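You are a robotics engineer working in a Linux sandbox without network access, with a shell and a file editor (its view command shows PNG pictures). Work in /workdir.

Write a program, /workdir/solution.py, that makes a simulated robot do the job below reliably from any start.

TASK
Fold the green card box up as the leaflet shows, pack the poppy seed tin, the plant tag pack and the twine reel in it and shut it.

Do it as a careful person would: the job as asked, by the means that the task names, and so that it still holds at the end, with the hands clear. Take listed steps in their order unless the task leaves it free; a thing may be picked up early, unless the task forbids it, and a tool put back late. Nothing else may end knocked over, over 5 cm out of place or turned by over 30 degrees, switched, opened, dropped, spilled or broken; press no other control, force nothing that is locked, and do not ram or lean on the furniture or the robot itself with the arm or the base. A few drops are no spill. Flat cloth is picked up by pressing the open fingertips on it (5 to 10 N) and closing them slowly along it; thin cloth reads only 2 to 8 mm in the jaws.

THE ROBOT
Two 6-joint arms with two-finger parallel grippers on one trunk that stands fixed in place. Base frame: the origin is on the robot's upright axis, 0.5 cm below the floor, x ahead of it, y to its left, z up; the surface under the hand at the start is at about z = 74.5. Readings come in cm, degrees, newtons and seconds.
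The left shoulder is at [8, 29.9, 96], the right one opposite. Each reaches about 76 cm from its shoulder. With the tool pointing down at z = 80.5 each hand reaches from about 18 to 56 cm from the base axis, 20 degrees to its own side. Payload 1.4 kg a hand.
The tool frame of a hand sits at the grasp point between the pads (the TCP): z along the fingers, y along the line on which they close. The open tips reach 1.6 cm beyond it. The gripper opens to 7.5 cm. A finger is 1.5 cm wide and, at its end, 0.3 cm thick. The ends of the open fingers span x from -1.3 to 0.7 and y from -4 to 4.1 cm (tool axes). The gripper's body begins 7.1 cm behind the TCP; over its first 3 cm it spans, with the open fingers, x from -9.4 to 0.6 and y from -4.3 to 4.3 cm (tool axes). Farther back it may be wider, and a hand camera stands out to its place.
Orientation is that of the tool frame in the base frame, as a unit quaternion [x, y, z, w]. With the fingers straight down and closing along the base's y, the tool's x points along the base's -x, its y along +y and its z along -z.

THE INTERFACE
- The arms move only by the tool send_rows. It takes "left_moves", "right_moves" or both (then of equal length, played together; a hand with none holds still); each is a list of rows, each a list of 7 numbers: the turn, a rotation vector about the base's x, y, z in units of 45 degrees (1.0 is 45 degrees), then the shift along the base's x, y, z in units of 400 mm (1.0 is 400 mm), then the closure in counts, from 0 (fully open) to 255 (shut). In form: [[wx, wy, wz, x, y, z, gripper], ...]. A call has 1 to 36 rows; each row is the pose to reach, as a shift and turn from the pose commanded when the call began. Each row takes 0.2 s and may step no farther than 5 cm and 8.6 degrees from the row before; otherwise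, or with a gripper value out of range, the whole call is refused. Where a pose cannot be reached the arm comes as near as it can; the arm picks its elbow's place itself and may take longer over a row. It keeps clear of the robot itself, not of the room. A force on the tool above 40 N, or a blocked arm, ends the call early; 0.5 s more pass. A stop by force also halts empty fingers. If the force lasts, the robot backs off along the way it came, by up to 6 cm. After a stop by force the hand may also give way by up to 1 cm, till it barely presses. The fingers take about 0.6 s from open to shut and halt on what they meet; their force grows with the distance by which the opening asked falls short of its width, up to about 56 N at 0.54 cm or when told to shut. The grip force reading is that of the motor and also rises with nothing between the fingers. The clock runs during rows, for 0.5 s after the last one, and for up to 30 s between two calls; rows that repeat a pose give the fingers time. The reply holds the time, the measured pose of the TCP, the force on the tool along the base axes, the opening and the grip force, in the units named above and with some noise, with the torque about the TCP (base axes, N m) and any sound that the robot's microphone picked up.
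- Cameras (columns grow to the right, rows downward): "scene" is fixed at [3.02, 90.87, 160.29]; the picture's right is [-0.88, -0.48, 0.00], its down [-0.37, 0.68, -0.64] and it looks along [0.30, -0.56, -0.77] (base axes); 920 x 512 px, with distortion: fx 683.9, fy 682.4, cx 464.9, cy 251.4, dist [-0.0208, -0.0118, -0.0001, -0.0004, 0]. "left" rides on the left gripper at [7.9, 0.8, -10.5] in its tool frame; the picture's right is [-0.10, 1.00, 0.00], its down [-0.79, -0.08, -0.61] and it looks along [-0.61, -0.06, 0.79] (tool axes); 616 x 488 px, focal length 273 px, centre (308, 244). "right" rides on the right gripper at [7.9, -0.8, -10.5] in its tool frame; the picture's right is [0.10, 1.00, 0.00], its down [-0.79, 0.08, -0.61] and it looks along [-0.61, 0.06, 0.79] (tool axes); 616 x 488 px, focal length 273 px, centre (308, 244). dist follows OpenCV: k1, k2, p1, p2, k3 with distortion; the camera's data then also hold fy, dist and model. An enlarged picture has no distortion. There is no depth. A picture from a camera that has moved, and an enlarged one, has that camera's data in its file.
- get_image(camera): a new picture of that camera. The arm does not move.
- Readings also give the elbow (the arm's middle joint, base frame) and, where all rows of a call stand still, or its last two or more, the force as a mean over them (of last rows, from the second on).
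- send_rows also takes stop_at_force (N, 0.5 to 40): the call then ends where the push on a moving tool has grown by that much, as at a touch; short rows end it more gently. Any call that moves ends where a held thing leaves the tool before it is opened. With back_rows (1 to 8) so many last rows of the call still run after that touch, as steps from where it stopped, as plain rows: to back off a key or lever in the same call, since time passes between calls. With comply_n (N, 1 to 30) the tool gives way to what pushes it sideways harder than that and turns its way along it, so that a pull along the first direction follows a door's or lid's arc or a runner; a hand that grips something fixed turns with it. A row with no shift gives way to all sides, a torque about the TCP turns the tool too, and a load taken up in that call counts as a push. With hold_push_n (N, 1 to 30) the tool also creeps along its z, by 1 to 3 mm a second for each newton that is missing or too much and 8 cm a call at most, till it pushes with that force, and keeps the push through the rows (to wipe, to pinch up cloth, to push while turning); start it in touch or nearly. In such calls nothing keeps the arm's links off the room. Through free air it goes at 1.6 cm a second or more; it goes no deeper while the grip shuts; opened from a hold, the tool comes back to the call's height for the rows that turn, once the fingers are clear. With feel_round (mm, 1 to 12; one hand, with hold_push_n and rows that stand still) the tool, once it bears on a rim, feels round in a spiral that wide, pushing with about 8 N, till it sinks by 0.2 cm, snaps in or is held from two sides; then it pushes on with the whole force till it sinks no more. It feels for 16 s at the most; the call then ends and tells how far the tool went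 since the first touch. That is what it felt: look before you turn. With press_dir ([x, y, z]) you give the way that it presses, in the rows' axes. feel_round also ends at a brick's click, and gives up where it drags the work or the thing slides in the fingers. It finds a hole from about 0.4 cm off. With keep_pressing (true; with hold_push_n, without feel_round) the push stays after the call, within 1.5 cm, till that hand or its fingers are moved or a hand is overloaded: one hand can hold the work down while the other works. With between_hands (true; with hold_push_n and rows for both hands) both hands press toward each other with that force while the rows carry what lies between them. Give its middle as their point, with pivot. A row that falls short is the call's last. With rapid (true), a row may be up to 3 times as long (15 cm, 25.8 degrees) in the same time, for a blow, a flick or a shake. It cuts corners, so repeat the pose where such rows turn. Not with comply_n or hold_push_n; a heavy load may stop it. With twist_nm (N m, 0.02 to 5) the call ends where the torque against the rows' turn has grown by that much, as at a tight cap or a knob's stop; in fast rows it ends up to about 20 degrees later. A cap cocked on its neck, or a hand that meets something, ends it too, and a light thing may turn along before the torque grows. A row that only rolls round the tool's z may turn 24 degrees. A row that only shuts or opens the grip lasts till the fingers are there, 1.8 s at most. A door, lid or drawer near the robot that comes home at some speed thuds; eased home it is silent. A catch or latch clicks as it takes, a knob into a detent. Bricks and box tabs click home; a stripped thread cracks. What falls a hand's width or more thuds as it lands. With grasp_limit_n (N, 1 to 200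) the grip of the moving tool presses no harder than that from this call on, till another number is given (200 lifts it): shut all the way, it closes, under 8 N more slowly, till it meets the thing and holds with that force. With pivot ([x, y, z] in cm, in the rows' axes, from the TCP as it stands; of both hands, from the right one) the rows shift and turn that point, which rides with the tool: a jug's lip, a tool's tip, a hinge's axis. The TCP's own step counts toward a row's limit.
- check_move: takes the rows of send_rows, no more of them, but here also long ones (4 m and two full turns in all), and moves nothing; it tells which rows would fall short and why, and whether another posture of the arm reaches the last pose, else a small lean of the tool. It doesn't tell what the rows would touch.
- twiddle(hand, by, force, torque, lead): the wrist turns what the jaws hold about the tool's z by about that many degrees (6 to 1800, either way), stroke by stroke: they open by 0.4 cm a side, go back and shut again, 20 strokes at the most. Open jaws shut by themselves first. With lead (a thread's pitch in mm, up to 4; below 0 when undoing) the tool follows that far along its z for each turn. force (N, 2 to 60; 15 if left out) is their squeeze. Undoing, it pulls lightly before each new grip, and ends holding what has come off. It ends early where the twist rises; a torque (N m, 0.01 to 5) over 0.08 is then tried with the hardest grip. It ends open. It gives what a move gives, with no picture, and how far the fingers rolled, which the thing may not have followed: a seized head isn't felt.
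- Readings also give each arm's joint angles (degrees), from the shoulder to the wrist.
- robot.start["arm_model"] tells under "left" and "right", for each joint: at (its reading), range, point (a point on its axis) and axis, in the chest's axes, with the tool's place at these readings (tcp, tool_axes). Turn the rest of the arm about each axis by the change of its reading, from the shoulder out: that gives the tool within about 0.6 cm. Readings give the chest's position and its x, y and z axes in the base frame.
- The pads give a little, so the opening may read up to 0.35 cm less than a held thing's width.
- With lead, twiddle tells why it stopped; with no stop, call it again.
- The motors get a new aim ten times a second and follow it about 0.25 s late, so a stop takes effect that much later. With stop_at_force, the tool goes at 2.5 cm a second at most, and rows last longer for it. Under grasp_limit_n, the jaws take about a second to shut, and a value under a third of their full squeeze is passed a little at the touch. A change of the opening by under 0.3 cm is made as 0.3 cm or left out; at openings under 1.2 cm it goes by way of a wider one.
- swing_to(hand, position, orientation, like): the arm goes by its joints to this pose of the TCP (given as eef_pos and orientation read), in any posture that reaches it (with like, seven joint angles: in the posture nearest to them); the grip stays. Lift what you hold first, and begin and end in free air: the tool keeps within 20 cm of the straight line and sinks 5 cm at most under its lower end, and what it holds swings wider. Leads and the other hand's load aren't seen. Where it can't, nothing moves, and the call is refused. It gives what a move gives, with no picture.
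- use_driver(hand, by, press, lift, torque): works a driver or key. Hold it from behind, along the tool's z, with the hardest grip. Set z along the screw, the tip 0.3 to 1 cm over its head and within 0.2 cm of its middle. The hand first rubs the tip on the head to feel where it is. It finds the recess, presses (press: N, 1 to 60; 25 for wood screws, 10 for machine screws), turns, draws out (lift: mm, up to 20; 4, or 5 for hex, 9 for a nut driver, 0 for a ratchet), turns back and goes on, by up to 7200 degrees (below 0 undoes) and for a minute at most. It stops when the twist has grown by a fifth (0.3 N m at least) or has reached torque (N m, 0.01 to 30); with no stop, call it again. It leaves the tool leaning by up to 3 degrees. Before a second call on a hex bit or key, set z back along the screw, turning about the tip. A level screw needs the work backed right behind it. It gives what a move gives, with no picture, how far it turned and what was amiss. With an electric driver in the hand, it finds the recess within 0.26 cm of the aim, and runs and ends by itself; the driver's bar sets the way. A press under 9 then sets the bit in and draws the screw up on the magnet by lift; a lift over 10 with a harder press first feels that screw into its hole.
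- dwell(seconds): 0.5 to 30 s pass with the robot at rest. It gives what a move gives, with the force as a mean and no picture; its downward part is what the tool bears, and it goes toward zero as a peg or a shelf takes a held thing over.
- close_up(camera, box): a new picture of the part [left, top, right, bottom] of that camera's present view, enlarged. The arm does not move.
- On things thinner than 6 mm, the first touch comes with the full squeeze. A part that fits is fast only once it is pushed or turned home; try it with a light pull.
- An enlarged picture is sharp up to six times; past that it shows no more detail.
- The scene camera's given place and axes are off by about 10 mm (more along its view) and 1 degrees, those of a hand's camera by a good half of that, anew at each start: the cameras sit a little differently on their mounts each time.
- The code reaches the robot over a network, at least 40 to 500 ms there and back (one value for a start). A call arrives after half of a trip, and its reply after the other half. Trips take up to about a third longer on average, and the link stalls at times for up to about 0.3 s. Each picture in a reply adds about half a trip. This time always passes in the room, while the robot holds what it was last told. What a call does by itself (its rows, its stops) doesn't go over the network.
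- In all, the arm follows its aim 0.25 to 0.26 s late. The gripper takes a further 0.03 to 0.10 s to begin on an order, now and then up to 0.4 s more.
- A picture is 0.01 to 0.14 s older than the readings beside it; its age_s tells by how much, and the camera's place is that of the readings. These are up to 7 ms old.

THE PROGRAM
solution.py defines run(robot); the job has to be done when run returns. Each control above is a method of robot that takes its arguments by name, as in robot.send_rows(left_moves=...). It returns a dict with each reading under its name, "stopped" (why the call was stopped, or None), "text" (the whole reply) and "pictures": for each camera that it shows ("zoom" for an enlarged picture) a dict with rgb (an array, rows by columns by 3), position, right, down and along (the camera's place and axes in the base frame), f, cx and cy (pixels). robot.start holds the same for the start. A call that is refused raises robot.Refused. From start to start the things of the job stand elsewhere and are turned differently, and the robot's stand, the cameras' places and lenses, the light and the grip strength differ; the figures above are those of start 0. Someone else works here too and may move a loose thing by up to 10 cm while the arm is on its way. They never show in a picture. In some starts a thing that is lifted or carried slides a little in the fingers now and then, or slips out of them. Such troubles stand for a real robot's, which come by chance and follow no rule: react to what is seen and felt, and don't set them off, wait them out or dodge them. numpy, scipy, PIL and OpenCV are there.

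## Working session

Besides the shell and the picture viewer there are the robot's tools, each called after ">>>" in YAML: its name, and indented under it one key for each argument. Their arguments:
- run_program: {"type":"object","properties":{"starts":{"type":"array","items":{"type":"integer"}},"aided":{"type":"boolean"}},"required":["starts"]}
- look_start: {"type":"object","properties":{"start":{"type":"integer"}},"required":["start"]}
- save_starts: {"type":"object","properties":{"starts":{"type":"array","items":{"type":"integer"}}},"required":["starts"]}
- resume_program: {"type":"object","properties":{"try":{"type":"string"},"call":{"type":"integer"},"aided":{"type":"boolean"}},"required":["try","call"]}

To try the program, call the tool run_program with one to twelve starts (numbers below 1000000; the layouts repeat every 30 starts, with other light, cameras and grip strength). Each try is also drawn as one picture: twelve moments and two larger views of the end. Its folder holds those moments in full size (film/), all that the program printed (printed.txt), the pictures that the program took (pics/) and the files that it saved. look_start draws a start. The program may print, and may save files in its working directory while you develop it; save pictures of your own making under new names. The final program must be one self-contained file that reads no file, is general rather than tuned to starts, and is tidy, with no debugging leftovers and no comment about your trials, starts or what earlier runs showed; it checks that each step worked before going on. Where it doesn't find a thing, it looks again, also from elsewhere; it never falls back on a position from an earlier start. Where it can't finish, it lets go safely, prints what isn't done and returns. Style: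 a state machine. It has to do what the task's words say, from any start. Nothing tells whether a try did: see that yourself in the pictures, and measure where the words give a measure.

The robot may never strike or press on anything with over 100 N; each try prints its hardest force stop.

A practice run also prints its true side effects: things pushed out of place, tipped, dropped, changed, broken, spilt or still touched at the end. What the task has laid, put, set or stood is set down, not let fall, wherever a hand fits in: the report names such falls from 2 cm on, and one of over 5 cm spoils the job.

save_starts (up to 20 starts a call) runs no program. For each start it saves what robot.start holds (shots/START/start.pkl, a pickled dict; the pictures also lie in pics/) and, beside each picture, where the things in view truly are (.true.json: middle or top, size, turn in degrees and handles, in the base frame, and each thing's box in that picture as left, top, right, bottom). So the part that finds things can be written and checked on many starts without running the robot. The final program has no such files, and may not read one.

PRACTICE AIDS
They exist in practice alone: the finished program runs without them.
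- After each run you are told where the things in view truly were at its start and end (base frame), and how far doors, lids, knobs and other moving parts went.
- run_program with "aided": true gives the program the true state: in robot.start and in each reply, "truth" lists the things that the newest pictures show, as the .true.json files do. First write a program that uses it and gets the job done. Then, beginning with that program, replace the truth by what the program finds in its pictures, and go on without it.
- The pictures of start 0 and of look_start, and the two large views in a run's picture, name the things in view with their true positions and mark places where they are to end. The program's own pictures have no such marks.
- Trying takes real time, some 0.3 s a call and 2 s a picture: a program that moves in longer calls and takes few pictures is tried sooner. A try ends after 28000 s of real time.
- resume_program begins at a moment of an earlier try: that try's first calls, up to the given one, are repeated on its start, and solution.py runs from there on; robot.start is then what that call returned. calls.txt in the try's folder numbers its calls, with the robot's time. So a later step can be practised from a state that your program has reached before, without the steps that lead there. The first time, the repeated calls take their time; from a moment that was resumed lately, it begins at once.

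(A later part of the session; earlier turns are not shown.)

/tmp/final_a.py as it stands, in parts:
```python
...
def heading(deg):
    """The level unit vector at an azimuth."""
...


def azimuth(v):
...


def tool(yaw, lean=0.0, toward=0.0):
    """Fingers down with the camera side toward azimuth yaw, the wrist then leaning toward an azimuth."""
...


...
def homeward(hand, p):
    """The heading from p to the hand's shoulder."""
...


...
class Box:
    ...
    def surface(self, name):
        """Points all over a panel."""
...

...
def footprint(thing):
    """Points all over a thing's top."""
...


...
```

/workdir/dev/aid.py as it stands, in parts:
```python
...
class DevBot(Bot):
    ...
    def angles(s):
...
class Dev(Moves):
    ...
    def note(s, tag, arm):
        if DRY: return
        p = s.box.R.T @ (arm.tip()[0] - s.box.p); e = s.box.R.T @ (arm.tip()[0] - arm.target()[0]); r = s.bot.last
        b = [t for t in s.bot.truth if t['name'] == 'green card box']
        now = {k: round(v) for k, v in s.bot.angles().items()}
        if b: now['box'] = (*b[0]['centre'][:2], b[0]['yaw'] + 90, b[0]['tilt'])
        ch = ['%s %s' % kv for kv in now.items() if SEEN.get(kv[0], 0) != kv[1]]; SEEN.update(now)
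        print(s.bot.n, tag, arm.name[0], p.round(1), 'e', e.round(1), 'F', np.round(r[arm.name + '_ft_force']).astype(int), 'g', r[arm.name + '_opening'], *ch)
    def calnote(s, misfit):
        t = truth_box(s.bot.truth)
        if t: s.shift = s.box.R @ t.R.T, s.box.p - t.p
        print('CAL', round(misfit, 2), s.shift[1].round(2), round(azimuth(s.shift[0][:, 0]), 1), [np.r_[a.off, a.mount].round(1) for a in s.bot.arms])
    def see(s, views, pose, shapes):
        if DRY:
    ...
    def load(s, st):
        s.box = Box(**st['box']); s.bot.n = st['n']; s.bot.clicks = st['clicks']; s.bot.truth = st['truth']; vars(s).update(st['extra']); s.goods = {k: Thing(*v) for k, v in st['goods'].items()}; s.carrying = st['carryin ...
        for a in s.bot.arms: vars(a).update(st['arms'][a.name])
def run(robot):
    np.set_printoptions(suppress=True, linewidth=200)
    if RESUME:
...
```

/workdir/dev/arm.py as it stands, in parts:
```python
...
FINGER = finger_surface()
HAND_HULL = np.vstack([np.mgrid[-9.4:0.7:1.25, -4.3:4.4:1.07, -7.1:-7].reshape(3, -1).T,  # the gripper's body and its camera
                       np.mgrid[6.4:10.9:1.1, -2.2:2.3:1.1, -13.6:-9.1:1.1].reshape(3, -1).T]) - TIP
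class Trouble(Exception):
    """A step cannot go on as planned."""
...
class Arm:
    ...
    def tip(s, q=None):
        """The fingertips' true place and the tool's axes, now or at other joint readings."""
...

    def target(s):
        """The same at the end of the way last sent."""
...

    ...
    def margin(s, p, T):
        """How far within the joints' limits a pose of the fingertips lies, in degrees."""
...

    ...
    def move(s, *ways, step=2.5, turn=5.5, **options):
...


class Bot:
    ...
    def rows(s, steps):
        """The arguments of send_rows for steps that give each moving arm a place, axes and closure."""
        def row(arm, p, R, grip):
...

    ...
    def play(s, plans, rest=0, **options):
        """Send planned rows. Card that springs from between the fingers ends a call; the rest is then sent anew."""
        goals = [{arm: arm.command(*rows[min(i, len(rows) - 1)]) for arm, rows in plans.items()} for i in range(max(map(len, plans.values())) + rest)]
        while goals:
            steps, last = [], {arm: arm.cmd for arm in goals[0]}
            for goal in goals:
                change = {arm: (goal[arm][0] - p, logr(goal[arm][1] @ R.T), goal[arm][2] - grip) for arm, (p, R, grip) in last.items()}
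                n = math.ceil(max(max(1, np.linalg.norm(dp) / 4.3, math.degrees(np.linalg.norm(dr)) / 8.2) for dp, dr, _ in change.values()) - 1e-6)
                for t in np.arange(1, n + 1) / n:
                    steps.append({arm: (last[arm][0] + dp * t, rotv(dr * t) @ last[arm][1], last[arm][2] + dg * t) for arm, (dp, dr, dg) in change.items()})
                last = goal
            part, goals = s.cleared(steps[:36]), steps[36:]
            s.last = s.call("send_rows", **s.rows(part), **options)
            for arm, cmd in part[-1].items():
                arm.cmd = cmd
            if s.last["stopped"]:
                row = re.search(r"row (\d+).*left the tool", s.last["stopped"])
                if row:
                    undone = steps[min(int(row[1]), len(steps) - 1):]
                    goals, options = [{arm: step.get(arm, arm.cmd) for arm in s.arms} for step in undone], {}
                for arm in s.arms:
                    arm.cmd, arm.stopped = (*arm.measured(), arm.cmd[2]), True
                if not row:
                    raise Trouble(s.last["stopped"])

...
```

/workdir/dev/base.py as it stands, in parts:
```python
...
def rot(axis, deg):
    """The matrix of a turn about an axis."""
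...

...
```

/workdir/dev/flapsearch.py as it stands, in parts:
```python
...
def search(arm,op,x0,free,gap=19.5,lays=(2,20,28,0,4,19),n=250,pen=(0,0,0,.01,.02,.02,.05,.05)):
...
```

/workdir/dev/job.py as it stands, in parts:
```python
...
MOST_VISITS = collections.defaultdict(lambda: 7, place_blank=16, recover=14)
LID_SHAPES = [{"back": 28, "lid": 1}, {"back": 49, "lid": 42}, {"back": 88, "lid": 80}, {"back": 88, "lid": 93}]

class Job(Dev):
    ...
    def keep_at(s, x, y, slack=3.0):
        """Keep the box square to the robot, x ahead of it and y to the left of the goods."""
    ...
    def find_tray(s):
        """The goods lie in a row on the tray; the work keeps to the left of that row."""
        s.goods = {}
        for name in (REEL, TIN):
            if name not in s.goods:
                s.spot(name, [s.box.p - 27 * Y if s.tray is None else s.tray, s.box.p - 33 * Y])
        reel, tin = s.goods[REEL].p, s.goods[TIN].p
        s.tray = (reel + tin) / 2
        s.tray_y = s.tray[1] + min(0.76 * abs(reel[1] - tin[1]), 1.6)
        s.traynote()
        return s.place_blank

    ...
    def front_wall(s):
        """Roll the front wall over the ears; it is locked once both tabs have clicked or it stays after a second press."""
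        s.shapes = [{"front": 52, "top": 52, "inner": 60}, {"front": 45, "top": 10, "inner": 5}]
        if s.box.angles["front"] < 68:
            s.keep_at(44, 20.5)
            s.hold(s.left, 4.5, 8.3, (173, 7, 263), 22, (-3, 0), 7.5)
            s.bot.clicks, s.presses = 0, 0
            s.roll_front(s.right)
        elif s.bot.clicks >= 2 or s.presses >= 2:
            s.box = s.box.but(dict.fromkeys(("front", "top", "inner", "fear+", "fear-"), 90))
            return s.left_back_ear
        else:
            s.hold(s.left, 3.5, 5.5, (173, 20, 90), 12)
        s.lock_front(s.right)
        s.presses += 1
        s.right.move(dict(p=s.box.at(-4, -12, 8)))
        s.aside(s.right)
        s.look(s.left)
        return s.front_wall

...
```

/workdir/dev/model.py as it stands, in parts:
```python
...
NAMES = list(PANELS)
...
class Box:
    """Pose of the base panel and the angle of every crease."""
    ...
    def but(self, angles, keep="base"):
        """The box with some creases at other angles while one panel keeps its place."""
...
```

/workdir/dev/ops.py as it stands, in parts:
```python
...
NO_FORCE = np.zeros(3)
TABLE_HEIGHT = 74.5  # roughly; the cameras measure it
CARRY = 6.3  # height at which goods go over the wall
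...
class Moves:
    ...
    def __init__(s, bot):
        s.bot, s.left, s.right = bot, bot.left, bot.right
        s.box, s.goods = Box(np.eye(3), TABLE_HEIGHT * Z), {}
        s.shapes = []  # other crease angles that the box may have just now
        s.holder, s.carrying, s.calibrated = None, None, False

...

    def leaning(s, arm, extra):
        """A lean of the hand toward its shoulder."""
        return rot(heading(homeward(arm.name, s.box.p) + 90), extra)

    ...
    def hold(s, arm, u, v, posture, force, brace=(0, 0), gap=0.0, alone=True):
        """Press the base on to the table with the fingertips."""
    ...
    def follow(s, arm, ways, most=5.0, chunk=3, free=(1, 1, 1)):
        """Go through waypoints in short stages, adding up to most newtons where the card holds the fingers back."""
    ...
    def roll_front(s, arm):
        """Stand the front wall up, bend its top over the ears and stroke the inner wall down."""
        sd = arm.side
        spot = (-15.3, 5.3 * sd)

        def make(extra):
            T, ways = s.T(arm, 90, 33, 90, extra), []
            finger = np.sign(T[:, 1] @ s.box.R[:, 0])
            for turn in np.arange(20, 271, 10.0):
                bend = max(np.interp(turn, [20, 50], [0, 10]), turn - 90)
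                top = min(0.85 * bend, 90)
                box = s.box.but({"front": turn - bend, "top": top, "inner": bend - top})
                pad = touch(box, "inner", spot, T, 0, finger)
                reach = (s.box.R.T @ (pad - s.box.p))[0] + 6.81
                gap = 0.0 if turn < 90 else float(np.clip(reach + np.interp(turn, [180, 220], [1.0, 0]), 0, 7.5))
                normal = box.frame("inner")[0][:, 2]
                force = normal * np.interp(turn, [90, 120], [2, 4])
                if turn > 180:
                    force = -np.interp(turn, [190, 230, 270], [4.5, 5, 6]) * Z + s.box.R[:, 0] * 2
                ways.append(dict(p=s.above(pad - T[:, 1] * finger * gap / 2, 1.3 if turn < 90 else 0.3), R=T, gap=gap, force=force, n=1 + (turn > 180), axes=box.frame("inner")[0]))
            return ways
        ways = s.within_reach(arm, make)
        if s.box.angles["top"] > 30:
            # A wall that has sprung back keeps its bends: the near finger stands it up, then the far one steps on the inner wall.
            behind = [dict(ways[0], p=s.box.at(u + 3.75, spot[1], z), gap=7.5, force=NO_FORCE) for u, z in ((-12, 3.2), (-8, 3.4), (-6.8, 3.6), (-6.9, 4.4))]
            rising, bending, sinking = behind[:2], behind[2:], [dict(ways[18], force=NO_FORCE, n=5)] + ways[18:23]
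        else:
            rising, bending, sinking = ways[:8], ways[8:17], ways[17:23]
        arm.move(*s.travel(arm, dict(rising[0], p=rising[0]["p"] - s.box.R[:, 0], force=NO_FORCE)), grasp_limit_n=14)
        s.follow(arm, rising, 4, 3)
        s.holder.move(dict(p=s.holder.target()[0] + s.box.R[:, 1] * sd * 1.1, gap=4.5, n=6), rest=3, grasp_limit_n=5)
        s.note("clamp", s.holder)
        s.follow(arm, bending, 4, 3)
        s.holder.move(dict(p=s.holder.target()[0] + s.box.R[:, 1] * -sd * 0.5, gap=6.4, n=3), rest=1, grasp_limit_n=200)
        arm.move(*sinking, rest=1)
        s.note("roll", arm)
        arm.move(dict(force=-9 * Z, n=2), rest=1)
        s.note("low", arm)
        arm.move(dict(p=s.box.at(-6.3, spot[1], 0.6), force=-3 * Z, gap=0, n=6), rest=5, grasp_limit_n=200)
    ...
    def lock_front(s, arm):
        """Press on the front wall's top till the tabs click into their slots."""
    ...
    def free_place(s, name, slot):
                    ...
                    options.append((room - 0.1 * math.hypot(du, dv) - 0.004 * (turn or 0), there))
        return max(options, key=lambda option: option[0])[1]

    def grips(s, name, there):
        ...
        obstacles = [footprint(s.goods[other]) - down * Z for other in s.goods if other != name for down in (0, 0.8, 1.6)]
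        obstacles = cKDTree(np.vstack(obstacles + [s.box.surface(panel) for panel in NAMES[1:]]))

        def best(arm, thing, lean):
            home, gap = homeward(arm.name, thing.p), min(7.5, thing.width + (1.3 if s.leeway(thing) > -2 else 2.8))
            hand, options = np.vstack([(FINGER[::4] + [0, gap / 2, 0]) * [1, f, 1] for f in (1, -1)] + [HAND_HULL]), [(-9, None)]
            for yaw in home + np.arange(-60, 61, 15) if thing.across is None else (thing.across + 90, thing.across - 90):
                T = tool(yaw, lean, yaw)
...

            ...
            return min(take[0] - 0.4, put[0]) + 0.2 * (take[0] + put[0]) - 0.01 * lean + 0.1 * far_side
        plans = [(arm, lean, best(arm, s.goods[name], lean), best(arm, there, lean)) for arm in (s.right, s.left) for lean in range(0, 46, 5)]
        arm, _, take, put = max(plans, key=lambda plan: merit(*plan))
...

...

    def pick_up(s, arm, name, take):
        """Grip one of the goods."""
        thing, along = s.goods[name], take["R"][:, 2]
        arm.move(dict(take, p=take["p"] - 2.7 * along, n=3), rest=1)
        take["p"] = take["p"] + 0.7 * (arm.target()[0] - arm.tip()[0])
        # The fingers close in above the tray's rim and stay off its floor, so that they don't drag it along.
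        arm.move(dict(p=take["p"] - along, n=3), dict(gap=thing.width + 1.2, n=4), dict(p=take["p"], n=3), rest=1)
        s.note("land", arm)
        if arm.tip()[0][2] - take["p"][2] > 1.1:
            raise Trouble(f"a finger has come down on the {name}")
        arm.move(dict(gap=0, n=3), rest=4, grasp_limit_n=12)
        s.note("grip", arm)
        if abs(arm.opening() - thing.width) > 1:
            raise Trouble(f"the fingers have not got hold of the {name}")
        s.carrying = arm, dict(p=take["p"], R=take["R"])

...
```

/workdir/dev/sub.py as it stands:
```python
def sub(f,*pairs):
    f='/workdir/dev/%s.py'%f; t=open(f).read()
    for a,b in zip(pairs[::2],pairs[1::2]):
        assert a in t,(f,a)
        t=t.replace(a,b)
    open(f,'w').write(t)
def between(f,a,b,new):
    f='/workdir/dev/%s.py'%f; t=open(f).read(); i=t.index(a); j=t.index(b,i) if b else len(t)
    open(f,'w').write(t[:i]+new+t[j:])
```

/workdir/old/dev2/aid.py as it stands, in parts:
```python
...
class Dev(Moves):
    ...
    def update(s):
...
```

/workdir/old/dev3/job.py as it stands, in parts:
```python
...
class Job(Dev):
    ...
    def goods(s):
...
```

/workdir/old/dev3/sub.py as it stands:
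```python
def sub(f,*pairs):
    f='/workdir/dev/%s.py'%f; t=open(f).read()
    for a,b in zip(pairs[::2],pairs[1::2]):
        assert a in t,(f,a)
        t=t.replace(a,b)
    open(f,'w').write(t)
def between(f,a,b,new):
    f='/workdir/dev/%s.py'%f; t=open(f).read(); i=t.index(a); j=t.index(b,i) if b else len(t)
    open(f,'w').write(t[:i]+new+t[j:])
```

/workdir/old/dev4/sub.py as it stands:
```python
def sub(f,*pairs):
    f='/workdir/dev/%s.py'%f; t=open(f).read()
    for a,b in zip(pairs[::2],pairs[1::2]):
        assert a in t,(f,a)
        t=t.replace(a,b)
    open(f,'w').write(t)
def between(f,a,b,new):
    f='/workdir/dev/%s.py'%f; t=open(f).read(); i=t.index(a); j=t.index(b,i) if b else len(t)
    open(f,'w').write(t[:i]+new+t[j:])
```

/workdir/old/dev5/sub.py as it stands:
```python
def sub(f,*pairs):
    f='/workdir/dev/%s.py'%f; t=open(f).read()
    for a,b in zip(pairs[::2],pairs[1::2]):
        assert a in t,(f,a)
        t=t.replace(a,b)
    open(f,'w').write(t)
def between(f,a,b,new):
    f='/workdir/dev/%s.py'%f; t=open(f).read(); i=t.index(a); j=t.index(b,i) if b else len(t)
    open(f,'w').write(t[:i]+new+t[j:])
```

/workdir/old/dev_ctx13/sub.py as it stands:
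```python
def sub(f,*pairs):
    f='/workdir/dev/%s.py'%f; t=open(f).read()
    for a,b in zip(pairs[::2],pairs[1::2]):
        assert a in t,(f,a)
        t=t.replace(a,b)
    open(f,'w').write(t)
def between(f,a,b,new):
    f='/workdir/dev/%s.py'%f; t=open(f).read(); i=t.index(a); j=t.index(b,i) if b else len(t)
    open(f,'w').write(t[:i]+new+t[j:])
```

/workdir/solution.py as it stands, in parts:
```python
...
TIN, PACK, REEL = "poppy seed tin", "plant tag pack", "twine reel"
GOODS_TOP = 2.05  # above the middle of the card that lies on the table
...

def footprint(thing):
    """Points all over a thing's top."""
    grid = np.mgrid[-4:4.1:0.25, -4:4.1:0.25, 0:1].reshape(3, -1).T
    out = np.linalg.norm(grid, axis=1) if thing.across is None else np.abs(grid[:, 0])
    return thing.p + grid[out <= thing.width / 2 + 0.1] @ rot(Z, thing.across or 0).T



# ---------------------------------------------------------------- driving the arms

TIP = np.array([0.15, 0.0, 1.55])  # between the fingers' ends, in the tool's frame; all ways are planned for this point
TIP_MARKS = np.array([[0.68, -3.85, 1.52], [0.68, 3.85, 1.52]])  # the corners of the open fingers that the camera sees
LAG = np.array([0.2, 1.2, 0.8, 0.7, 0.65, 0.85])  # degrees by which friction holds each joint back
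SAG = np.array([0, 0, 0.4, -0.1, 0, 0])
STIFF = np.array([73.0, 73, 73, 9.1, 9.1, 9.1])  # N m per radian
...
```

```bash
cd /workdir; cat > /tmp/e.py <<'E'
from sub import *
between('goods','def footprint(thing):',None,'''def footprint(thing):
    """Points all over a thing's top."""
    grid = np.mgrid[-4:4.1:0.25, -4:4.1:0.25, 0:1].reshape(3, -1).T
    out = np.linalg.norm(grid, axis=1) if thing.across is None else np.abs(grid[:, 0])
    return thing.p + grid[out <= thing.width / 2 + 0.1] @ rot(Z, thing.across or 0).T


def tray_rim(first, last):
    """Points along the rim of the tray, from the tops of the goods at the ends of its row."""
    square = np.exp(2j * np.pi * np.arange(400) / 400)
    square /= np.maximum(np.abs(square.real), np.abs(square.imag))
    across = heading(azimuth(last - first) + 90)
    return (first + last) / 2 - 0.9 * Z + np.outer(square.real, 0.75 * (last - first)) + np.outer(square.imag, 5.8 * across)
''')
sub('job','''        s.tray = (reel + tin) / 2
''','''        s.tray, s.rim = (reel + tin) / 2, tray_rim(tin, reel)
''')
sub('ops','''        s.box, s.goods = Box(np.eye(3), TABLE_HEIGHT * Z), {}
''','''        s.box, s.goods, s.rim = Box(np.eye(3), TABLE_HEIGHT * Z), {}, np.zeros((0, 3))
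''','''np.vstack(obstacles + [s.box.surface(panel) for panel in NAMES[1:]]))''','''np.vstack([s.rim, *obstacles, *(s.box.surface(panel) for panel in NAMES[1:])]))''',
'np.arange(-60, 61, 15)','np.arange(-80, 81, 10)')
E
cd dev; PYTHONPATH=. python3 /tmp/e.py; cd ..; sed -n 8,54p dev/dryall.py | cut -c1-230
```

```text
TIP0=Arm.tip
def one(k):
    global DRY,fit_box,calibrate
    L=LAY[k]; RES.clear(); lastbox=[None]
    def boxcheck(box):
        if box is lastbox[0]: return
        lastbox[0]=box; C=np.vstack([CORN[n]@R.T+p for n in NAMES for R,p in [box.frame(n)]])-[0,0,ZT]
        put('box/leaf',leaf_dist(L,C).min()); put('box/tray',tray_dist(L,C).min())
        Q=(C-L['corner'])@L['axes'].T; Q=Q[(Q[:,2]<1)&(Q[:,0]>0)&(Q[:,0]<19.3)]
        if len(Q): put('box/leaf',-Q[:,1].max())
        put('edge',box.p[0]-L['box'][0]+20+3)
    def planned(bot,a,row,w):
        c,r=spheres(a.name,row[0]); p,T=a.tip(row[0]); c[-2:]=p+np.outer([1,-1],T[:,1])*(row[1]/2+.3); P=c-[0,0,ZT]; h=a.name[0]
        put(h+'/leaf',(leaf_dist(L,P)-r).min()); put(h+'/tray',(tray_dist(L,P)-r).min()); put(h+'/plate',(np.maximum(c[:,0]-14,np.maximum(c[:,2]-91,80-c[:,2]))-r).min())
        if os.environ.get('WHY')==bot.tag:
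            for nm,d in (('leaf',leaf_dist(L,P)-r),('tray',tray_dist(L,P)-r)):
                if d.min()<1: print(k,h,nm,d.argmin(),d.min().round(1),p.round(1),T[:,2].round(2),file=sys.stderr)
        put(h+'/ik',a.margin(p,T)); boxcheck(w.get('box',JOB[0].box))
    Bot.planned=planned
    Arm.tip=lambda a,q=None:TIP0(a,a.aim if q is None and a.bot.tag in('shut_lid','tuck_flap','press_home') else q)
    fit_box=lambda views,box,*a,**k:(box,views,np.array([99]),np.array([99])); calibrate=lambda s,box:(box,0); Dev.true_tray=lambda s:L['tray_y']
    Arm.view=lambda s:V; V=View(S['pictures']['left'])
    global find_goods
    W={n:Thing(np.r_[t['centre'][:2],ZT+.15+GOODS_TOP],min(t['size'][:2]),t['yaw']+90 if n==PACK else None) for n,t in L['T'].items() if n in SLOTS}
    if TIN not in W: W[TIN]=Thing(2*W[PACK].p-W[REEL].p,5.,None)
    find_goods=lambda *a:{n:JOB[0].goods.get(n,W[n]) for n in W}
    def gn(s,arm,lean,take,put_):
        Arm.opening=lambda a:W[dict(pack_tin=TIN,pack_tags=PACK,pack_reel=REEL)[a.bot.tag]].width if sys._getframe(1).f_code.co_name in ('pick_up','put_down') else a.bot.last[a.name+'_opening']
        if os.environ.get('GRIP'): print(k,s.bot.tag[5:],arm.name[0],lean,'%.1f %.0f %.1f %.0f'%(take[0],azimuth(take[1]['R'][:,0]),put_[0],azimuth(put_[1]['R'][:,0])),(put_[1]['p']-s.box.p)[:2].round(1),file=sys.stderr)
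    Dev.gripnote=gn
    def DRY(s):
        JOB[0]=s; s.box=Box(rot(Z,L['head']),np.r_[L['box'],ZT+.15]); Dev.calnote=lambda s,m:0
        s.bot.truth=[dict(t,foot_top_z=[ZT+.3,ZT+2.2]) for n,t in L['T'].items() if 'card' not in n]; return s.find_tray
    f=Fake(); err=''
    try:
        with contextlib.redirect_stdout(io.StringIO()): run(f)
    except Trouble as e: import traceback; err='%d FAIL %s %s %s %s'%(k,JOB[0].bot.tag,e,[f.name for f in traceback.extract_tb(e.__traceback__)][2:],JOB[0].box.p.round(1))
    return k,dict(RES),err,f.t
with mp.Pool(2) as p: out=p.map(one,list(map(int,ARGS)) or range(30))
for tag in dict.fromkeys(t for o in out for t in o[1]):
    line=[]
    for key in dict.fromkeys(k for o in out for k in o[1].get(tag,{})):
        v=sorted((o[1][tag][key],o[0]) for o in out if key in o[1].get(tag,{})); v=[x for x in v if x[0]<(.7 if 'box' in key else 1.5)]
        if v: line.append(key+' '+','.join('%d:%.1f'%x[::-1] for x in v[:4])+('+%d'%(len(v)-4) if len(v)>4 else ''))
    if line: print(tag,' | '.join(line))
for o in out:
    if o[2]: print(o[2])
```

```bash
cd /workdir; cat > /tmp/e.py <<'E'
from sub import *
between('ops','    def pick_up(s, arm, name, take):','        arm.move(dict(gap=0, n=3), rest=4, grasp_limit_n=12)','''    def pick_up(s, arm, name, take):
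        """Grip one of the goods. The fingers feel for the tray's floor and close above it, so as not to drag it along."""
        thing, along = s.goods[name], take["R"][:, 2]
        arm.move(dict(take, p=take["p"] - 2.7 * along, n=3), rest=1)
        p = take["p"] + 0.7 * (arm.target()[0] - arm.tip()[0])
        arm.move(dict(p=p, n=4), dict(p=p - 0.6 * Z, force=-Z, n=3), rest=1)
        s.note("land", arm)
        floor = arm.tip()[0][2]
        if floor - take["p"][2] > 1.1:
            raise Trouble(f"a finger has come down on the {name}")
        for rise in (0.4, 0.7, 1.0):
            if arm.tip()[0][2] < floor + 0.3:
                arm.move(dict(p=np.r_[p[:2], floor + rise], force=NO_FORCE, n=2), rest=1)
                s.note("rise", arm)
''')
sub('arm','''        """Send planned rows. Card that springs from between the fingers ends a call; the rest is then sent anew."""
''','''        """Send planned rows.

        The rest of a call is sent anew if card has sprung from between the fingers, or after one jolt to the held box."""
''','''        while goals:
''','''        jolts = int(any(arm.force[2] < -9 for arm in s.arms))
        while goals:
''','''                row = re.search(r"row (\\d+).*left the tool", s.last["stopped"])
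''','''                jolts -= "passed its limit" in s.last["stopped"]
                row = jolts >= 0 and re.search(r"row (\\d+).*(left the tool|passed its limit)", s.last["stopped"])
''')
sub('ops','''        spot = (-15.3, 5.3 * sd)
''','''        spot, bent = (-15.3, 5.3 * sd), s.front_bend()
''','''bend = max(np.interp(turn, [20, 50], [0, 10]), turn - 90)''','''bend = max(np.interp(turn, [20, 50], [0, np.clip(bent, 10, 75)]), turn - 90)''',
'''        if s.box.angles["top"] > 30:''','''        if bent > 75:''',
'''    def leaning(s, arm, extra):''','''    def front_bend(s):
        """How far the inner wall has come round from the front wall: 180 degrees when it is locked."""
        return s.box.angles["top"] + s.box.angles["inner"]

    def leaning(s, arm, extra):''')
between('job','''        s.shapes = [{"front": 52, "top": 52, "inner": 60}''','''        s.lock_front(s.right)''','''        s.shapes = FRONT_SHAPES
        upright = s.box.angles["front"] > 68
        rolled = upright and s.front_bend() > 120
        if upright and s.bot.clicks >= 2 or rolled and s.presses >= 2:
            s.box = s.box.but(dict.fromkeys(("front", "top", "inner", "fear+", "fear-"), 90))
            return s.left_back_ear
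        if rolled:
            s.hold(s.left, 3.5, 5.5, (173, 20, 90), 12)
        else:
            s.keep_at(44, 20.5)
            s.hold(s.left, 4.5, 8.3, (173, 7, 263), 22, (-3, 0), 7.5)
            s.bot.clicks, s.presses = 0, 0
            s.roll_front(s.right)
''')
sub('job','''LID_SHAPES = [''','''FRONT_SHAPES = [dict(front=52, top=52, inner=60), dict(front=50, top=40, inner=5), dict(front=45, top=10, inner=5)]
LID_SHAPES = [''')
sub('ops','''        s.follow(arm, bending, 4, 3)
''','''        s.follow(arm, bending, 4, 3)
        s.note("bent", arm)
''')
sub('aid','''r[arm.name + '_opening'], *ch)
''','''r[arm.name + '_opening'], *ch)
        if BREAK and BREAK.rstrip('!') == tag and 'broke' not in SEEN:
            SEEN['broke'] = 1
            if BREAK == tag: raise Trouble('staged')
            f = s.holder.force.copy(); s.holder.move(dict(force=-46 * Z, n=2), dict(), dict(force=f, n=1), dict(n=2))
''')
E
cd dev; PYTHONPATH=. python3 /tmp/e.py; cd ..; sed -i "s|SLIP=%s\\\\n'%(until,res,bool(os.environ.get('CHEAT')),os.environ.get('SLIP'))|SLIP=%s\\\\nBREAK=%r\\\\n'%(until,res,bool(os.environ.get('CHEAT')),os.environ.get('SLIP'),os.environ.get('BREAK'))|" mk.py; grep -c BREAK mk.py; CHEAT=1 python3 mk.py fin; GRIP=1 OMP_NUM_THREADS=1 python3 dev/dryall.py 2>/tmp/grips.txt | grep -i "pack\|FAIL"; grep -v tags /tmp/grips.txt | sed 's/\[.*//' | sort -k2,2 -k1,1n | tr '\n' '|'
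```

```text
1
pack_tin r/tray 1:-2.6,23:-2.5,12:-2.5,24:-2.3+11 | l/tray 19:-2.4,7:-2.4,5:-2.4,8:-2.4+11
pack_tags l/tray 13:-2.7,17:-2.7,4:-2.7,0:-2.6+2 | r/tray 5:-2.8,8:-2.8,7:-2.8,1:-2.7+20
pack_reel l/tray 4:-3.1,0:-2.4,25:-2.4,19:-2.3 | r/tray 5:-3.3,7:-3.2,8:-3.2,1:-3.2+22
0 reel l 10 1.7 156 1.7 149 |1 reel r 25 1.7 -147 1.7 -170 |2 reel r 5 1.7 -156 1.5 159 |3 reel r 5 1.7 -152 1.5 161 |4 reel l 20 1.7 155 1.8 135 |5 reel r 30 1.7 -151 1.7 -165 |6 reel r 5 1.7 -159 1.5 159 |7 reel r 30 1.7 -151 1.6 -176 |8 reel r 30 1.7 -151 1.7 -165 |9 reel r 5 1.7 -152 1.5 159 |10 reel r 5 1.7 -150 1.5 159 |11 reel r 5 1.7 -156 1.5 159 |12 reel r 10 1.7 -145 1.5 169 |13 reel r 20 1.8 -139 1.7 -166 |14 reel r 5 1.8 -142 1.5 159 |15 reel r 5 1.7 -153 1.5 159 |16 reel r 10 1.7 -152 1.6 171 |17 reel r 15 1.7 -150 1.6 -177 |18 reel r 5 1.7 -154 1.5 159 |19 reel l 5 1.7 157 1.7 163 |20 reel r 5 1.7 -150 1.5 160 |21 reel r 5 1.7 -154 1.5 159 |22 reel r 5 1.7 -151 1.5 159 |23 reel r 15 1.7 -146 1.6 180 |24 reel r 5 1.7 -147 1.5 159 |25 reel l 5 1.7 166 1.7 160 |26 reel r 5 1.7 -150 1.5 159 |27 reel r 0 1.7 -159 1.7 -52 |28 reel r 5 1.7 -147 1.5 159 |29 reel r 5 1.7 -138 1.5 159 |0 tin l 20 1.5 38 1.6 171 |1 tin r 25 1.8 -139 1.7 -154 |2 tin r 30 1.1 -55 1.7 -165 |3 tin l 0 1.8 135 1.4 99 |4 tin l 0 1.7 151 1.5 99 |5 tin l 5 1.7 148 1.5 -162 |6 tin l 20 1.3 36 1.6 175 |7 tin l 5 1.7 157 1.5 -164 |8 tin l 5 1.7 148 1.4 -163 |9 tin l 0 1.7 150 1.4 95 |10 tin r 20 1.3 -120 1.8 -135 |11 tin r 20 1.7 -147 1.8 -135 |12 tin r 20 1.8 -143 1.7 -145 |13 tin l 5 1.7 140 1.5 -164 |14 tin r 20 1.8 -134 1.7 -135 |15 tin l 5 1.8 141 1.5 -165 |16 tin l 0 1.8 137 1.4 89 |17 tin l 10 1.7 147 1.5 -168 |18 tin r 20 1.7 -148 1.8 -135 |19 tin l 5 0.8 106 1.5 -163 |20 tin l 0 1.8 139 1.4 96 |21 tin r 20 1.5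 -131 1.7 -135 |22 tin r 20 1.3 -116 1.7 -135 |23 tin r 25 1.8 -137 1.7 -155 |24 tin r 20 1.8 -142 1.7 -145 |25 tin l 15 1.3 39 1.6 173 |26 tin r 20 1.8 -141 1.7 -135 |27 tin r 20 1.7 -151 1.8 -135 |28 tin r 20 1.3 -126 1.8 -135 |29 tin r 20 1.8 -135 1.8 -135 |
```

```bash
cd /workdir; cat > /tmp/e.py <<'E'
from sub import *
between('ops','        def best(arm, thing, lean):','            return max(options, key=lambda option: option[0])\n','''        def best(arm, thing, lean, plays):
            """plays: by how much the fingers may open beyond the thing, and what room that is worth."""
            home, options = homeward(arm.name, thing.p), [(-9, None)]
            for yaw in home + np.arange(-80, 81, 10) if thing.across is None else (thing.across + 90, thing.across - 90):
                T = tool(yaw, lean, yaw)
                p = thing.p - (GOODS_TOP - 0.6) * Z + T[:, 2] * [1, 1, 0]
                if min(arm.margin(p + way, T) for way in (0, CARRY * Z, -7 * T[:, 2])) <= 4:
                    continue
                x, _, z = (p + HAND_HULL @ T.T).min(0)
                for play, worth in plays.items():
                    gap = min(7.5, thing.width + play)
                    hand = np.vstack([(FINGER[::4] + [0, gap / 2, 0]) * [1, f, 1] for f in (1, -1)] + [HAND_HULL])
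                    room = min(obstacles.query(p + hand @ T.T)[0].min(), x - 16, z - s.box.p[2] - 2, worth)
                    options.append((room + 0.3 * heading(yaw) @ heading(110 * arm.side), dict(p=p, R=T, gap=gap)))
''')
sub('ops','best(arm, s.goods[name], lean), best(arm, there, lean))','best(arm, s.goods[name], lean, {1.3: 0.7, 1.8: 0.95, 2.8: 1.5}), best(arm, there, lean, {1.3: 1.5}))')
sub('goods','0.75 * (last - first)) + np.outer(square.imag, 5.8','0.74 * (last - first)) + np.outer(square.imag, 5.7')
E
cd dev; PYTHONPATH=. python3 /tmp/e.py; cd ..; CHEAT=1 python3 mk.py fin; GRIP=1 OMP_NUM_THREADS=1 python3 dev/dryall.py 0 2 6 10 19 21 22 25 28 2>/tmp/grips.txt | grep -i "pack\|FAIL"; grep tin /tmp/grips.txt | sed 's/\[.*//' | sort -k2,2 -k1,1n | tr '\n' '|'; python3 mk.py shut_lid 102_start115 pack_tin | cut -c1-200; cat mk.py | cut -c1-250
```

```text
pack_tin r/tray 6:-2.3,10:-2.3,2:-2.2,22:-2.2+2 | r/plate 2:1.3 | l/tray 19:-2.4,25:-2.4,0:-2.2
pack_tags l/tray 0:-2.6,25:-2.6,19:-2.5 | r/tray 21:-2.4,6:-2.4,10:-2.4,22:-2.3+2
pack_reel l/tray 25:-2.4,19:-2.3 | r/tray 0:-2.7,21:-2.3,6:-2.2,10:-2.2+3
0 tin l 15 1.3 38 1.6 -179 |2 tin r 20 1.2 -105 1.7 -135 |6 tin r 20 1.0 -112 1.7 -145 |10 tin r 20 1.2 -110 1.8 -135 |19 tin l 5 1.0 106 1.5 -163 |21 tin r 20 1.5 -141 1.7 -135 |22 tin r 20 1.2 -106 1.7 -135 |25 tin l 0 1.2 129 1.5 93 |28 tin r 20 1.2 -126 1.8 -135 |try 102_start115 call 576
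"""mk.py [until] [run step]: builds solution.py for practice"""
import os,sys,glob,pickle
until=sys.argv[1] if len(sys.argv)>1 else 'fin'; res=''
if len(sys.argv)>3:
    d=sorted(glob.glob('runs/'+sys.argv[2]+'*'))[0]; b=pickle.load(open(d+'/saves.pkl','rb'))[sys.argv[3]]; res=b.hex(); print('try',d.split('/')[-1],'call',pickle.loads(b)['n'])
src=''.join(open('dev/%s.py'%n).read()+'\n' for n in open('dev/order.txt').read().split())
open('solution.py','w').write(src+'\nUNTIL=%r\nRESUME=%r\nCHEAT=%r\nSLIP=%s\nBREAK=%r\n'%(until,res,bool(os.environ.get('CHEAT')),os.environ.get('SLIP'),os.environ.get('BREAK')))
compile(src,'solution.py','exec')
```

```bash
cd /workdir; cat > /tmp/e.py <<'E'
from sub import *
sub('aid','''        for a in s.bot.arms: vars(a).update(st['arms'][a.name])
''','''        for a in s.bot.arms: vars(a).update(st['arms'][a.name])
        if not len(s.rim) and TIN in s.goods: s.rim = tray_rim(s.goods[TIN].p, s.goods[REEL].p)
''')
E
cd dev; PYTHONPATH=. python3 /tmp/e.py; cd ..; python3 mk.py shut_lid 102_start115 pack_tin
```

```text
try 102_start115 call 576
```

>>> resume_program:
  try: "102_start115"
  call: 576
  aided: true

```text
start 115: the program ran to its end; ended at 930 s after 157 calls; force stops 0; side effects: none; picture: runs/103_start115/film.png
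truly, at the start (base frame, cm): green card box middle [32.9, 21.2, 75.0], turned -85.0 degrees; poppy seed tin middle [25.6, -5.5, 76.1], turned -85.0 degrees; green card box inside top [33.1, 21.3, 75.1], turned -85.0 degrees; plant tag pack middle [33.6, -4.8, 76.1], turned -81.0 degrees; twine reel middle [41.6, -4.1, 76.3], turned -85.0 degrees; goods tray middle [33.6, -4.8, 75.5], turned -85.0 degrees; green card box right front ear middle [24.7, 8.5, 75.0], turned to -0.0 degrees (shut 90.0, open 0.0); green card box front wall middle [23.9, 20.5, 75.0], turned to -0.0 degrees (shut 90.0, open 0.0); green card box wall top middle [21.2, 20.2, 75.0], turned to -0.0 degrees (shut 90.0, open 0.0); green card box right side middle [33.9, 9.3, 75.0], turned to 0.0 degrees (shut 90.0, open 0.0); green card box inner wall middle [18.6, 20.0, 75.0], turned to 0.0 degrees (shut 90.0, open 0.0); green card box back wall middle [41.9, 22.0, 75.0], turned to -0.0 degrees (shut 90.0, open 0.0); green card box left front ear middle [22.7, 32.4, 75.0], turned to -0.0 degrees (shut 90.0, open 0.0); green card box left side middle [31.9, 33.2, 75.0], turned to 0.0 degrees (shut 90.0, open 0.0); green card box right back ear middle [42.9, 10.1, 75.0], turned to 0.0 degrees (shut 90.0, open 0.0); green card box left back ear middle [40.8, 34.0, 75.0], turned to 0.0 degrees (shut 90.0, open 0.0)
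truly, at the end (base frame, cm): green card box middle [34.9, 16.2, 75.0], turned -93.0 degrees; poppy seed tin middle [37.6, 20.2, 76.0], turned -120.0 degrees; green card box inside top [35.1, 16.2, 75.1], turned -93.0 degrees; plant tag pack middle [32.4, 14.7, 76.0], turned -92.0 degrees; twine reel middle [36.8, 11.9, 76.1], turned -102.0 degrees; goods tray middle [33.6, -4.8, 75.5], turned -85.0 degrees; green card box wall top middle [28.6, 16.6, 79.7], turned to 89.3 degrees (shut 90.0, open 0.0); green card box right side middle [34.4, 6.6, 77.4], turned to 89.1 degrees (shut 90.0, open 0.0); green card box left side middle [35.4, 25.8, 77.4], turned to 90.7 degrees (shut 90.0, open 0.0); green card box inner wall middle [28.9, 16.5, 77.4], turned to 89.9 degrees (shut 90.0, open 0.0); green card box right front ear middle [28.2, 9.8, 77.4], turned to 89.6 degrees (shut 90.0, open 0.0); green card box front wall middle [28.2, 16.6, 77.4], turned to 89.4 degrees (shut 90.0, open 0.0); green card box left back ear middle [41.6, 22.9, 77.3], turned to 89.0 degrees (shut 90.0, open 0.0); green card box left lid wing middle [50.3, 24.5, 82.7], turned to 94.0 degrees (shut 90.0, open 0.0); green card box right back ear middle [41.0, 8.9, 77.4], turned to 87.2 degrees (shut 90.0, open 0.0); green card box right lid wing middle [49.3, 6.3, 82.7], turned to 91.5 degrees (shut 90.0, open 0.0)
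truly, parts that move: green card box right front ear turns from 90 (shut) to 0 (open) degrees: -0 at the start, -13.1 to 115.3 on the way, 89.6 at the end; green card box front wall turns from 90 (shut) to 0 (open) degrees: -0 at the start, -0 to 90.6 on the way, 89.4 at the end; green card box wall top turns from 90 (shut) to 0 (open) degrees: -0 at the start, -0 to 98.2 on the way, 89.3 at the end; green card box right side turns from 90 (shut) to 0 (open) degrees: 0 at the start, 0 to 140.7 on the way, 89.1 at the end; green card box inner wall turns from 90 (shut) to 0 (open) degrees: 0 at the start, 0 to 107.5 on the way, 89.9 at the end; green card box back wall turns from 90 (shut) to 0 (open) degrees: -0 at the start, -0.7 to 80.6 on the way, 34.6 at the end; green card box left front ear turns from 90 (shut) to 0 (open) degrees: -0 at the start, -18.3 to 128.8 on the way, 89.6 at the end; green card box left side turns from 90 (shut) to 0 (open) degrees: 0 at the start, 0 to 142.7 on the way, 90.7 at the end
END {} shut_lid
```

```bash
cd /workdir; d=$(ls -d runs/* | tail -1); echo $d; grep -E "GRIP| land | rise | grip | put |FAIL|END" $d/notes.txt | cut -c1-110; BREAK=bent python3 mk.py left_back_ear 102_start112 front_wall
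```

```text
runs/103_start115
GRIP left 0 1.2 yaw 130 1.1 yaw 95 [2.6 4.4 0.6]
604 land l [ -8.7 -22.1   1. ] e [0. 0. 1.] F [0 0 7] g 6.21 back 35 box (35.2, 16.4, -2.0, 0)
606 rise l [ -8.7 -22.1   1.4] e [0. 0. 0.] F [ 0  0 -2] g 6.21
608 grip l [ -8.7 -22.1   1.4] e [0. 0. 0.] F [ 1 -2  0] g 4.36
614 put l [2.7 4.4 0.7] e [0.1 0.2 0.4] F [-1  0  5] g 4.36
GRIP left 0 1.8 yaw 100 1.6 yaw 90 [-2.3 -2.1  0.6]
673 land l [ -0.6 -21.5   0.9] e [-0.2 -0.1  0.9] F [-4  5  7] g 6.28
675 rise l [ -0.4 -21.7   1.7] e [ 0.1 -0.3  0.4] F [-1  2 -2] g 6.28
677 grip l [ -0.4 -21.6   1.7] e [ 0.1 -0.3  0.4] F [ 1 -2  0] g 3.48
683 put l [-2.6 -1.9  1. ] e [-0.3  0.3  0.7] F [-2  0 10] g 3.47
GRIP left 5 1.7 yaw 168 1.7 yaw 151 [ 2.7 -4.2  0.6]
710 land l [  7.8 -20.1   0.9] e [-0.1 -0.3  1. ] F [ 1 -2  8] g 7.06 box (34.9, 16.3, -3.0, 0)
712 rise l [  8.2 -20.2   1.8] e [ 0.3 -0.3  0.5] F [ 4 -4 -1] g 7.07
714 grip l [  8.1 -20.1   1.8] e [ 0.2 -0.3  0.4] F [ 1 -1  0] g 4.47
720 put l [ 2.3 -4.2  1.1] e [-0.5  0.   0.8] F [0 0 9] g 4.47
END {} shut_lid
try 102_start112 call 312
```

>>> resume_program:
  try: "102_start112"
  call: 312
  aided: true

```text
start 112: the program ran to its end; ended at 970 s after 388 calls; force stops 2, the hardest at 40 N; side effects: none; picture: runs/104_start112/film.png
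truly, at the start (base frame, cm): green card box middle [42.4, 11.8, 74.7], turned -115.0 degrees; poppy seed tin middle [26.2, -16.3, 76.0], turned -92.0 degrees; green card box inside top [42.5, 11.7, 74.9], turned -115.0 degrees; plant tag pack middle [35.3, -16.5, 75.9], turned -88.0 degrees; twine reel middle [44.4, -16.8, 76.0], turned -92.0 degrees; green card box right front ear middle [28.9, 4.9, 74.7], turned to -0.0 degrees (shut 90.0, open 0.0); green card box front wall middle [34.2, 15.7, 74.7], turned to -0.0 degrees (shut 90.0, open 0.0); green card box right side middle [37.2, 0.9, 74.7], turned to 0.0 degrees (shut 90.0, open 0.0); green card box wall top middle [31.8, 16.8, 74.7], turned to -0.0 degrees (shut 90.0, open 0.0); goods tray middle [35.3, -16.5, 75.2], turned -92.0 degrees; green card box inner wall middle [29.4, 17.9, 74.7], turned to 0.0 degrees (shut 90.0, open 0.0); green card box right back ear middle [45.4, -2.9, 74.7], turned to 0.0 degrees (shut 90.0, open 0.0); green card box back wall middle [50.5, 8.0, 74.7], turned to -0.0 degrees (shut 90.0, open 0.0); green card box left front ear middle [39.2, 26.6, 74.7], turned to -0.0 degrees (shut 90.0, open 0.0); green card box left side middle [47.5, 22.7, 74.7], turned to 0.0 degrees (shut 90.0, open 0.0); green card box right lid wing middle [53.8, -5.7, 74.7], turned to 0.0 degrees (shut 90.0, open 0.0)
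truly, at the end (base frame, cm): green card box middle [46.1, 4.9, 74.7], turned -90.0 degrees; poppy seed tin middle [26.2, -16.3, 76.0], turned -92.0 degrees; green card box inside top [46.3, 4.9, 74.9], turned -90.0 degrees; plant tag pack middle [35.3, -16.5, 75.9], turned -88.0 degrees; twine reel middle [44.4, -16.8, 76.0], turned -92.0 degrees; goods tray middle [35.3, -16.5, 75.2], turned -92.0 degrees; green card box left front ear middle [38.7, 12.6, 77.7], turned to 68.1 degrees (shut 90.0, open 0.0); green card box left side middle [46.1, 15.2, 77.0], turned to 75.2 degrees (shut 90.0, open 0.0); moisture meter middle [15.8, -68.8, 91.6], turned 88.0 degrees; green card box right front ear middle [38.1, -3.1, 77.7], turned to 55.0 degrees (shut 90.0, open 0.0); green card box wall top middle [35.1, 4.9, 75.4], turned to 140.0 degrees (shut 90.0, open 0.0); green card box inner wall middle [37.6, 4.9, 75.3], turned to 41.2 degrees (shut 90.0, open 0.0); green card box front wall middle [37.1, 4.9, 75.0], turned to 5.8 degrees (shut 90.0, open 0.0); green card box right side middle [46.1, -5.5, 77.0], turned to 72.6 degrees (shut 90.0, open 0.0); green card box left back ear middle [55.1, 15.1, 77.0], turned to 1.3 degrees (shut 90.0, open 0.0); green card box right back ear middle [55.0, -5.5, 77.0], turned to -0.9 degrees (shut 90.0, open 0.0)
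truly, parts that move: green card box right front ear turns from 90 (shut) to 0 (open) degrees: -0 at the start, -12 to 113.5 on the way, 55 at the end; green card box front wall turns from 90 (shut) to 0 (open) degrees: -0 at the start, -17.7 to 90.7 on the way, 5.8 at the end; green card box right side turns from 90 (shut) to 0 (open) degrees: 0 at the start, 0 to 140.2 on the way, 72.6 at the end; green card box wall top turns from 90 (shut) to 0 (open) degrees: -0 at the start, -0 to 155.4 on the way, 140 at the end; green card box inner wall turns from 90 (shut) to 0 (open) degrees: 0 at the start, 0 to 55.7 on the way, 41.2 at the end; green card box right back ear turns from 90 (shut) to 0 (open) degrees: 0 at the start, -12 to 0 on the way, -0.9 at the end; green card box back wall turns from 90 (shut) to 0 (open) degrees: -0 at the start, -0.7 to 2.9 on the way, 0 at the end; green card box left front ear turns from 90 (shut) to 0 (open) degrees: -0 at the start, -7 to 121.8 on the way, 68.1 at the end
END {'front_wall': 8, 'recover': 3} front_wall
```

```bash
cd /workdir; d=$(ls -d runs/* | tail -1); echo $d; grep -v "^TEXT.*left'\]" $d/notes.txt | cut -c1-150 | head -44; sed -i 's/for rise in (0.4, 0.7, 1.0)/for rise in (0.15, 0.45, 0.8)/' dev/ops.py; BREAK='bent!' python3 mk.py left_back_ear 102_start112 front_wall
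```

```text
runs/104_start112
== front_wall 1 312 t 426.9
324 clamp l [4.1 6.8 0.3] e [-0.4 -0.4 -0.4] F [ 1  4 24] g 5.51 fear- 84 front 76 side- 70 top 7 inner 6 bear- -1 fear+ 89 side+ 92 bear+ 4 box (44.7
330 bent r [-6.  -5.5  5.3] e [-0.7 -0.2  0.1] F [-2 -1  9] g 4.92 fear- 102 front 90 side- 85 top 67 inner 23 fear+ 90 box (44.8, 4.7, 0.0, 0)
FAIL front_wall 330 Trouble('staged')
== recover 1 330 t 449.9
347 LOOK 0 0.91 [47.6  3.1] 7 err [-0.1 -0.3] -0.1 fear- 65/81 front 51/50 top 46/41 inner 4/11
== front_wall 2 347 t 471.1
351 pinch l [ 0.3 -9.9  2.6] e [0.3 0.1 0.1] F [ 0 -2  7] g 0.52 fear- 89 front 49 side- 92 top 41 inner 11 fear+ 79 side+ 81 bear+ 1 box (48.7, 4.0, 
361 LOOK 1 0.88 [44.5  4.7] -2 err [-0.2 -0.2] 0.2 fear- 65/80 front 50/48 top 43/41 inner 6/11
373 clamp l [3.5 6.8 0.4] e [-1.  -0.4 -0.4] F [ 0  3 24] g 5.7 fear- 80 front 48 side- 82 fear+ 89 side+ 92 bear+ 2 box (45.6, 5.4, 0.0, 0)
379 bent r [-6.7 -5.3  5.4] e [-1.4 -0.   0.1] F [-2  0  4] g 4.92 front 53 side- 81 top 53 inner 12 box (45.6, 5.4, -1.0, 0)
383 roll r [-10.1  -5.8   1.1] e [-4.6 -0.5 -0.9] F [-5  2  6] g 2.63 fear- 48 front 6 side- 80 top 78 inner 16 fear+ 69 side+ 84 box (45.6, 5.4, 0.0,
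385 low r [-10.3  -5.8   0.7] e [-4.9 -0.5 -1.3] F [-4  1 11] g 2.63 fear- 45 front 2 top 82
387 squeeze r [-10.4  -5.6   0.8] e [-4.1 -0.3  0.2] F [ 0  0 14] g 2.11 fear- 44 side- 79 top 93 inner 3 box (45.6, 5.3, -1.0, 0)
391 stroke r [-11.   -5.8   0.3] e [-4.7 -0.5 -0. ] F [-2  1 26] g 2.22 fear- 42 front 0 top 84 inner 12
399 stroke r [-10.9  -5.7   0.2] e [-4.6 -0.4 -0.1] F [-4 -1 27] g 2.15 fear- 43 side- 76 top 85 box (45.7, 5.3, -1.0, 0)
415 press r [-6.1 -4.6  0.9] e [-2.4 -1.7 -2.3] F [-1  2  8] g 0.26 fear- 52 side- 68 top 45 inner 14 side+ 81 bear+ 1 box (51.7, 5.5, 1.0, 0)
417 press r [-6.5 -4.7  0.5] e [-2.8 -1.8 -2.8] F [ 0  3 18] g 0.22 top 43 inner 15
419 press r [-7.1 -4.6 -0.2] e [-3.4 -1.7 -3.4] F [ 3  4 23] g 0.22 top 40 inner 19
TEXT 426 ['stopped in row 4 (left hand): the force on the tool passed its limit at 40 N (the readings are from after the stop)']
436 LOOK 2 0.86 [49.5  1.6] 7 err [-0.2 -0.4] -0.2 fear- 81/63 front 20/21 top 41/34 inner 3/9
== front_wall 3 436 t 592.5
440 pinch l [  0.3 -11.2   3.2] e [ 0.3 -0.5  0.9] F [1 0 8] g 0.74 fear- 64 front -1 side- 93 top 34 inner 9 side+ 69 box (51.4, 1.4, 6.0, 0)
FAIL front_wall 440 Trouble('the fingers have not got hold of the card')
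== recover 2 440 t 606.3
457 LOOK 3 0.88 [50.1  1.1] 4 err [-0.2 -0.3] 0.0 fear- 82/63 front 12/12 top 34/34 inner 7/9
== front_wall 4 457 t 626.7
461 pinch l [  0.1 -10.1   3.1] e [ 0.1 -0.1  0.6] F [ 2 -2  7] g 0.7 fear- 62 front -3 side- 94 top 33 back 1 box (51.5, 1.9, 4.0, 1)
FAIL front_wall 461 Trouble('the fingers have not got hold of the card')
== recover 3 461 t 643.4
478 LOOK 4 0.88 [50.3  1.8] 2 err [-0.2 -0.3] -0.1 fear- 78/62 front 11/10 top 33/33 inner 8/9
== front_wall 5 478 t 663.7
482 pinch l [-0.  -9.9  3. ] e [-0.   0.1  0.5] F [0 1 6] g 0.26 fear- 61 front -15 side- 99 back 2 box (51.4, 2.5, 2.0, 3)
492 LOOK 5 0.88 [44.6  4.5] -1 err [-0.2 -0.2] 0.0 fear- 71/60 front 1/-1 top 33/33 inner 7/9
504 clamp l [3.8 6.8 0.3] e [-0.7 -0.4 -0.4] F [ 0  4 24] g 5.33 fear- 63 front 32 side- 73 top 52 inner 12 back 0 fear+ 88 side+ 92 bear+ 3 box (45.8
510 bent r [-6.5 -5.4  5.1] e [-1.3 -0.1 -0.2] F [-1  1  4] g 4.92 fear- 68 front 3 side- 74 top 99 inner 19 fear+ 89
514 roll r [-5.2 -5.7  1.6] e [ 0.2 -0.4 -0.4] F [ 0 -1  7] g 2.74 fear- 100 front 0 top 150 fear+ 101 side+ 82 bear+ 2 box (45.7, 5.1, 0.0, 0)
516 low r [-5.5 -5.6  1.1] e [-0.  -0.3 -0.9] F [3 1 9] g 2.7 fear- 107 top 155 fear+ 109
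518 squeeze r [-6.6 -5.2  1. ] e [-0.3  0.1  0.4] F [ 0  0 12] g 0.26 fear- 91 side- 75 top 127 inner 52 fear+ 92
522 stroke r [-7.2 -5.5  0.3] e [-0.9 -0.2  0. ] F [ 0  1 21] g 0.3 side- 77 inner 55
530 stroke r [-6.9 -5.6  0.4] e [-0.6 -0.3  0.1] F [-1 -2 24] g 0.3 side- 79 top 135 inner 47 fear+ 90 side+ 80
544 press r [-6.  -3.8  0.5] e [-2.3 -0.9 -2.7] F [1 0 4] g 0.0 fear- 63 side- 77 top 136 inner 46 fear+ 69 side+ 77 bear+ 1 box (45.9, 5.0, 0.0, 0)
546 press r [-6.4 -3.7  0.1] e [-2.7 -0.8 -3.1] F [ 4  3 11] g 0.0 front 1
548 press r [-7.  -3.7 -0.4] e [-3.3 -0.8 -3.6] F [ 5  3 21] g 0.0 fear- 64 front 3
try 102_start112 call 312
```

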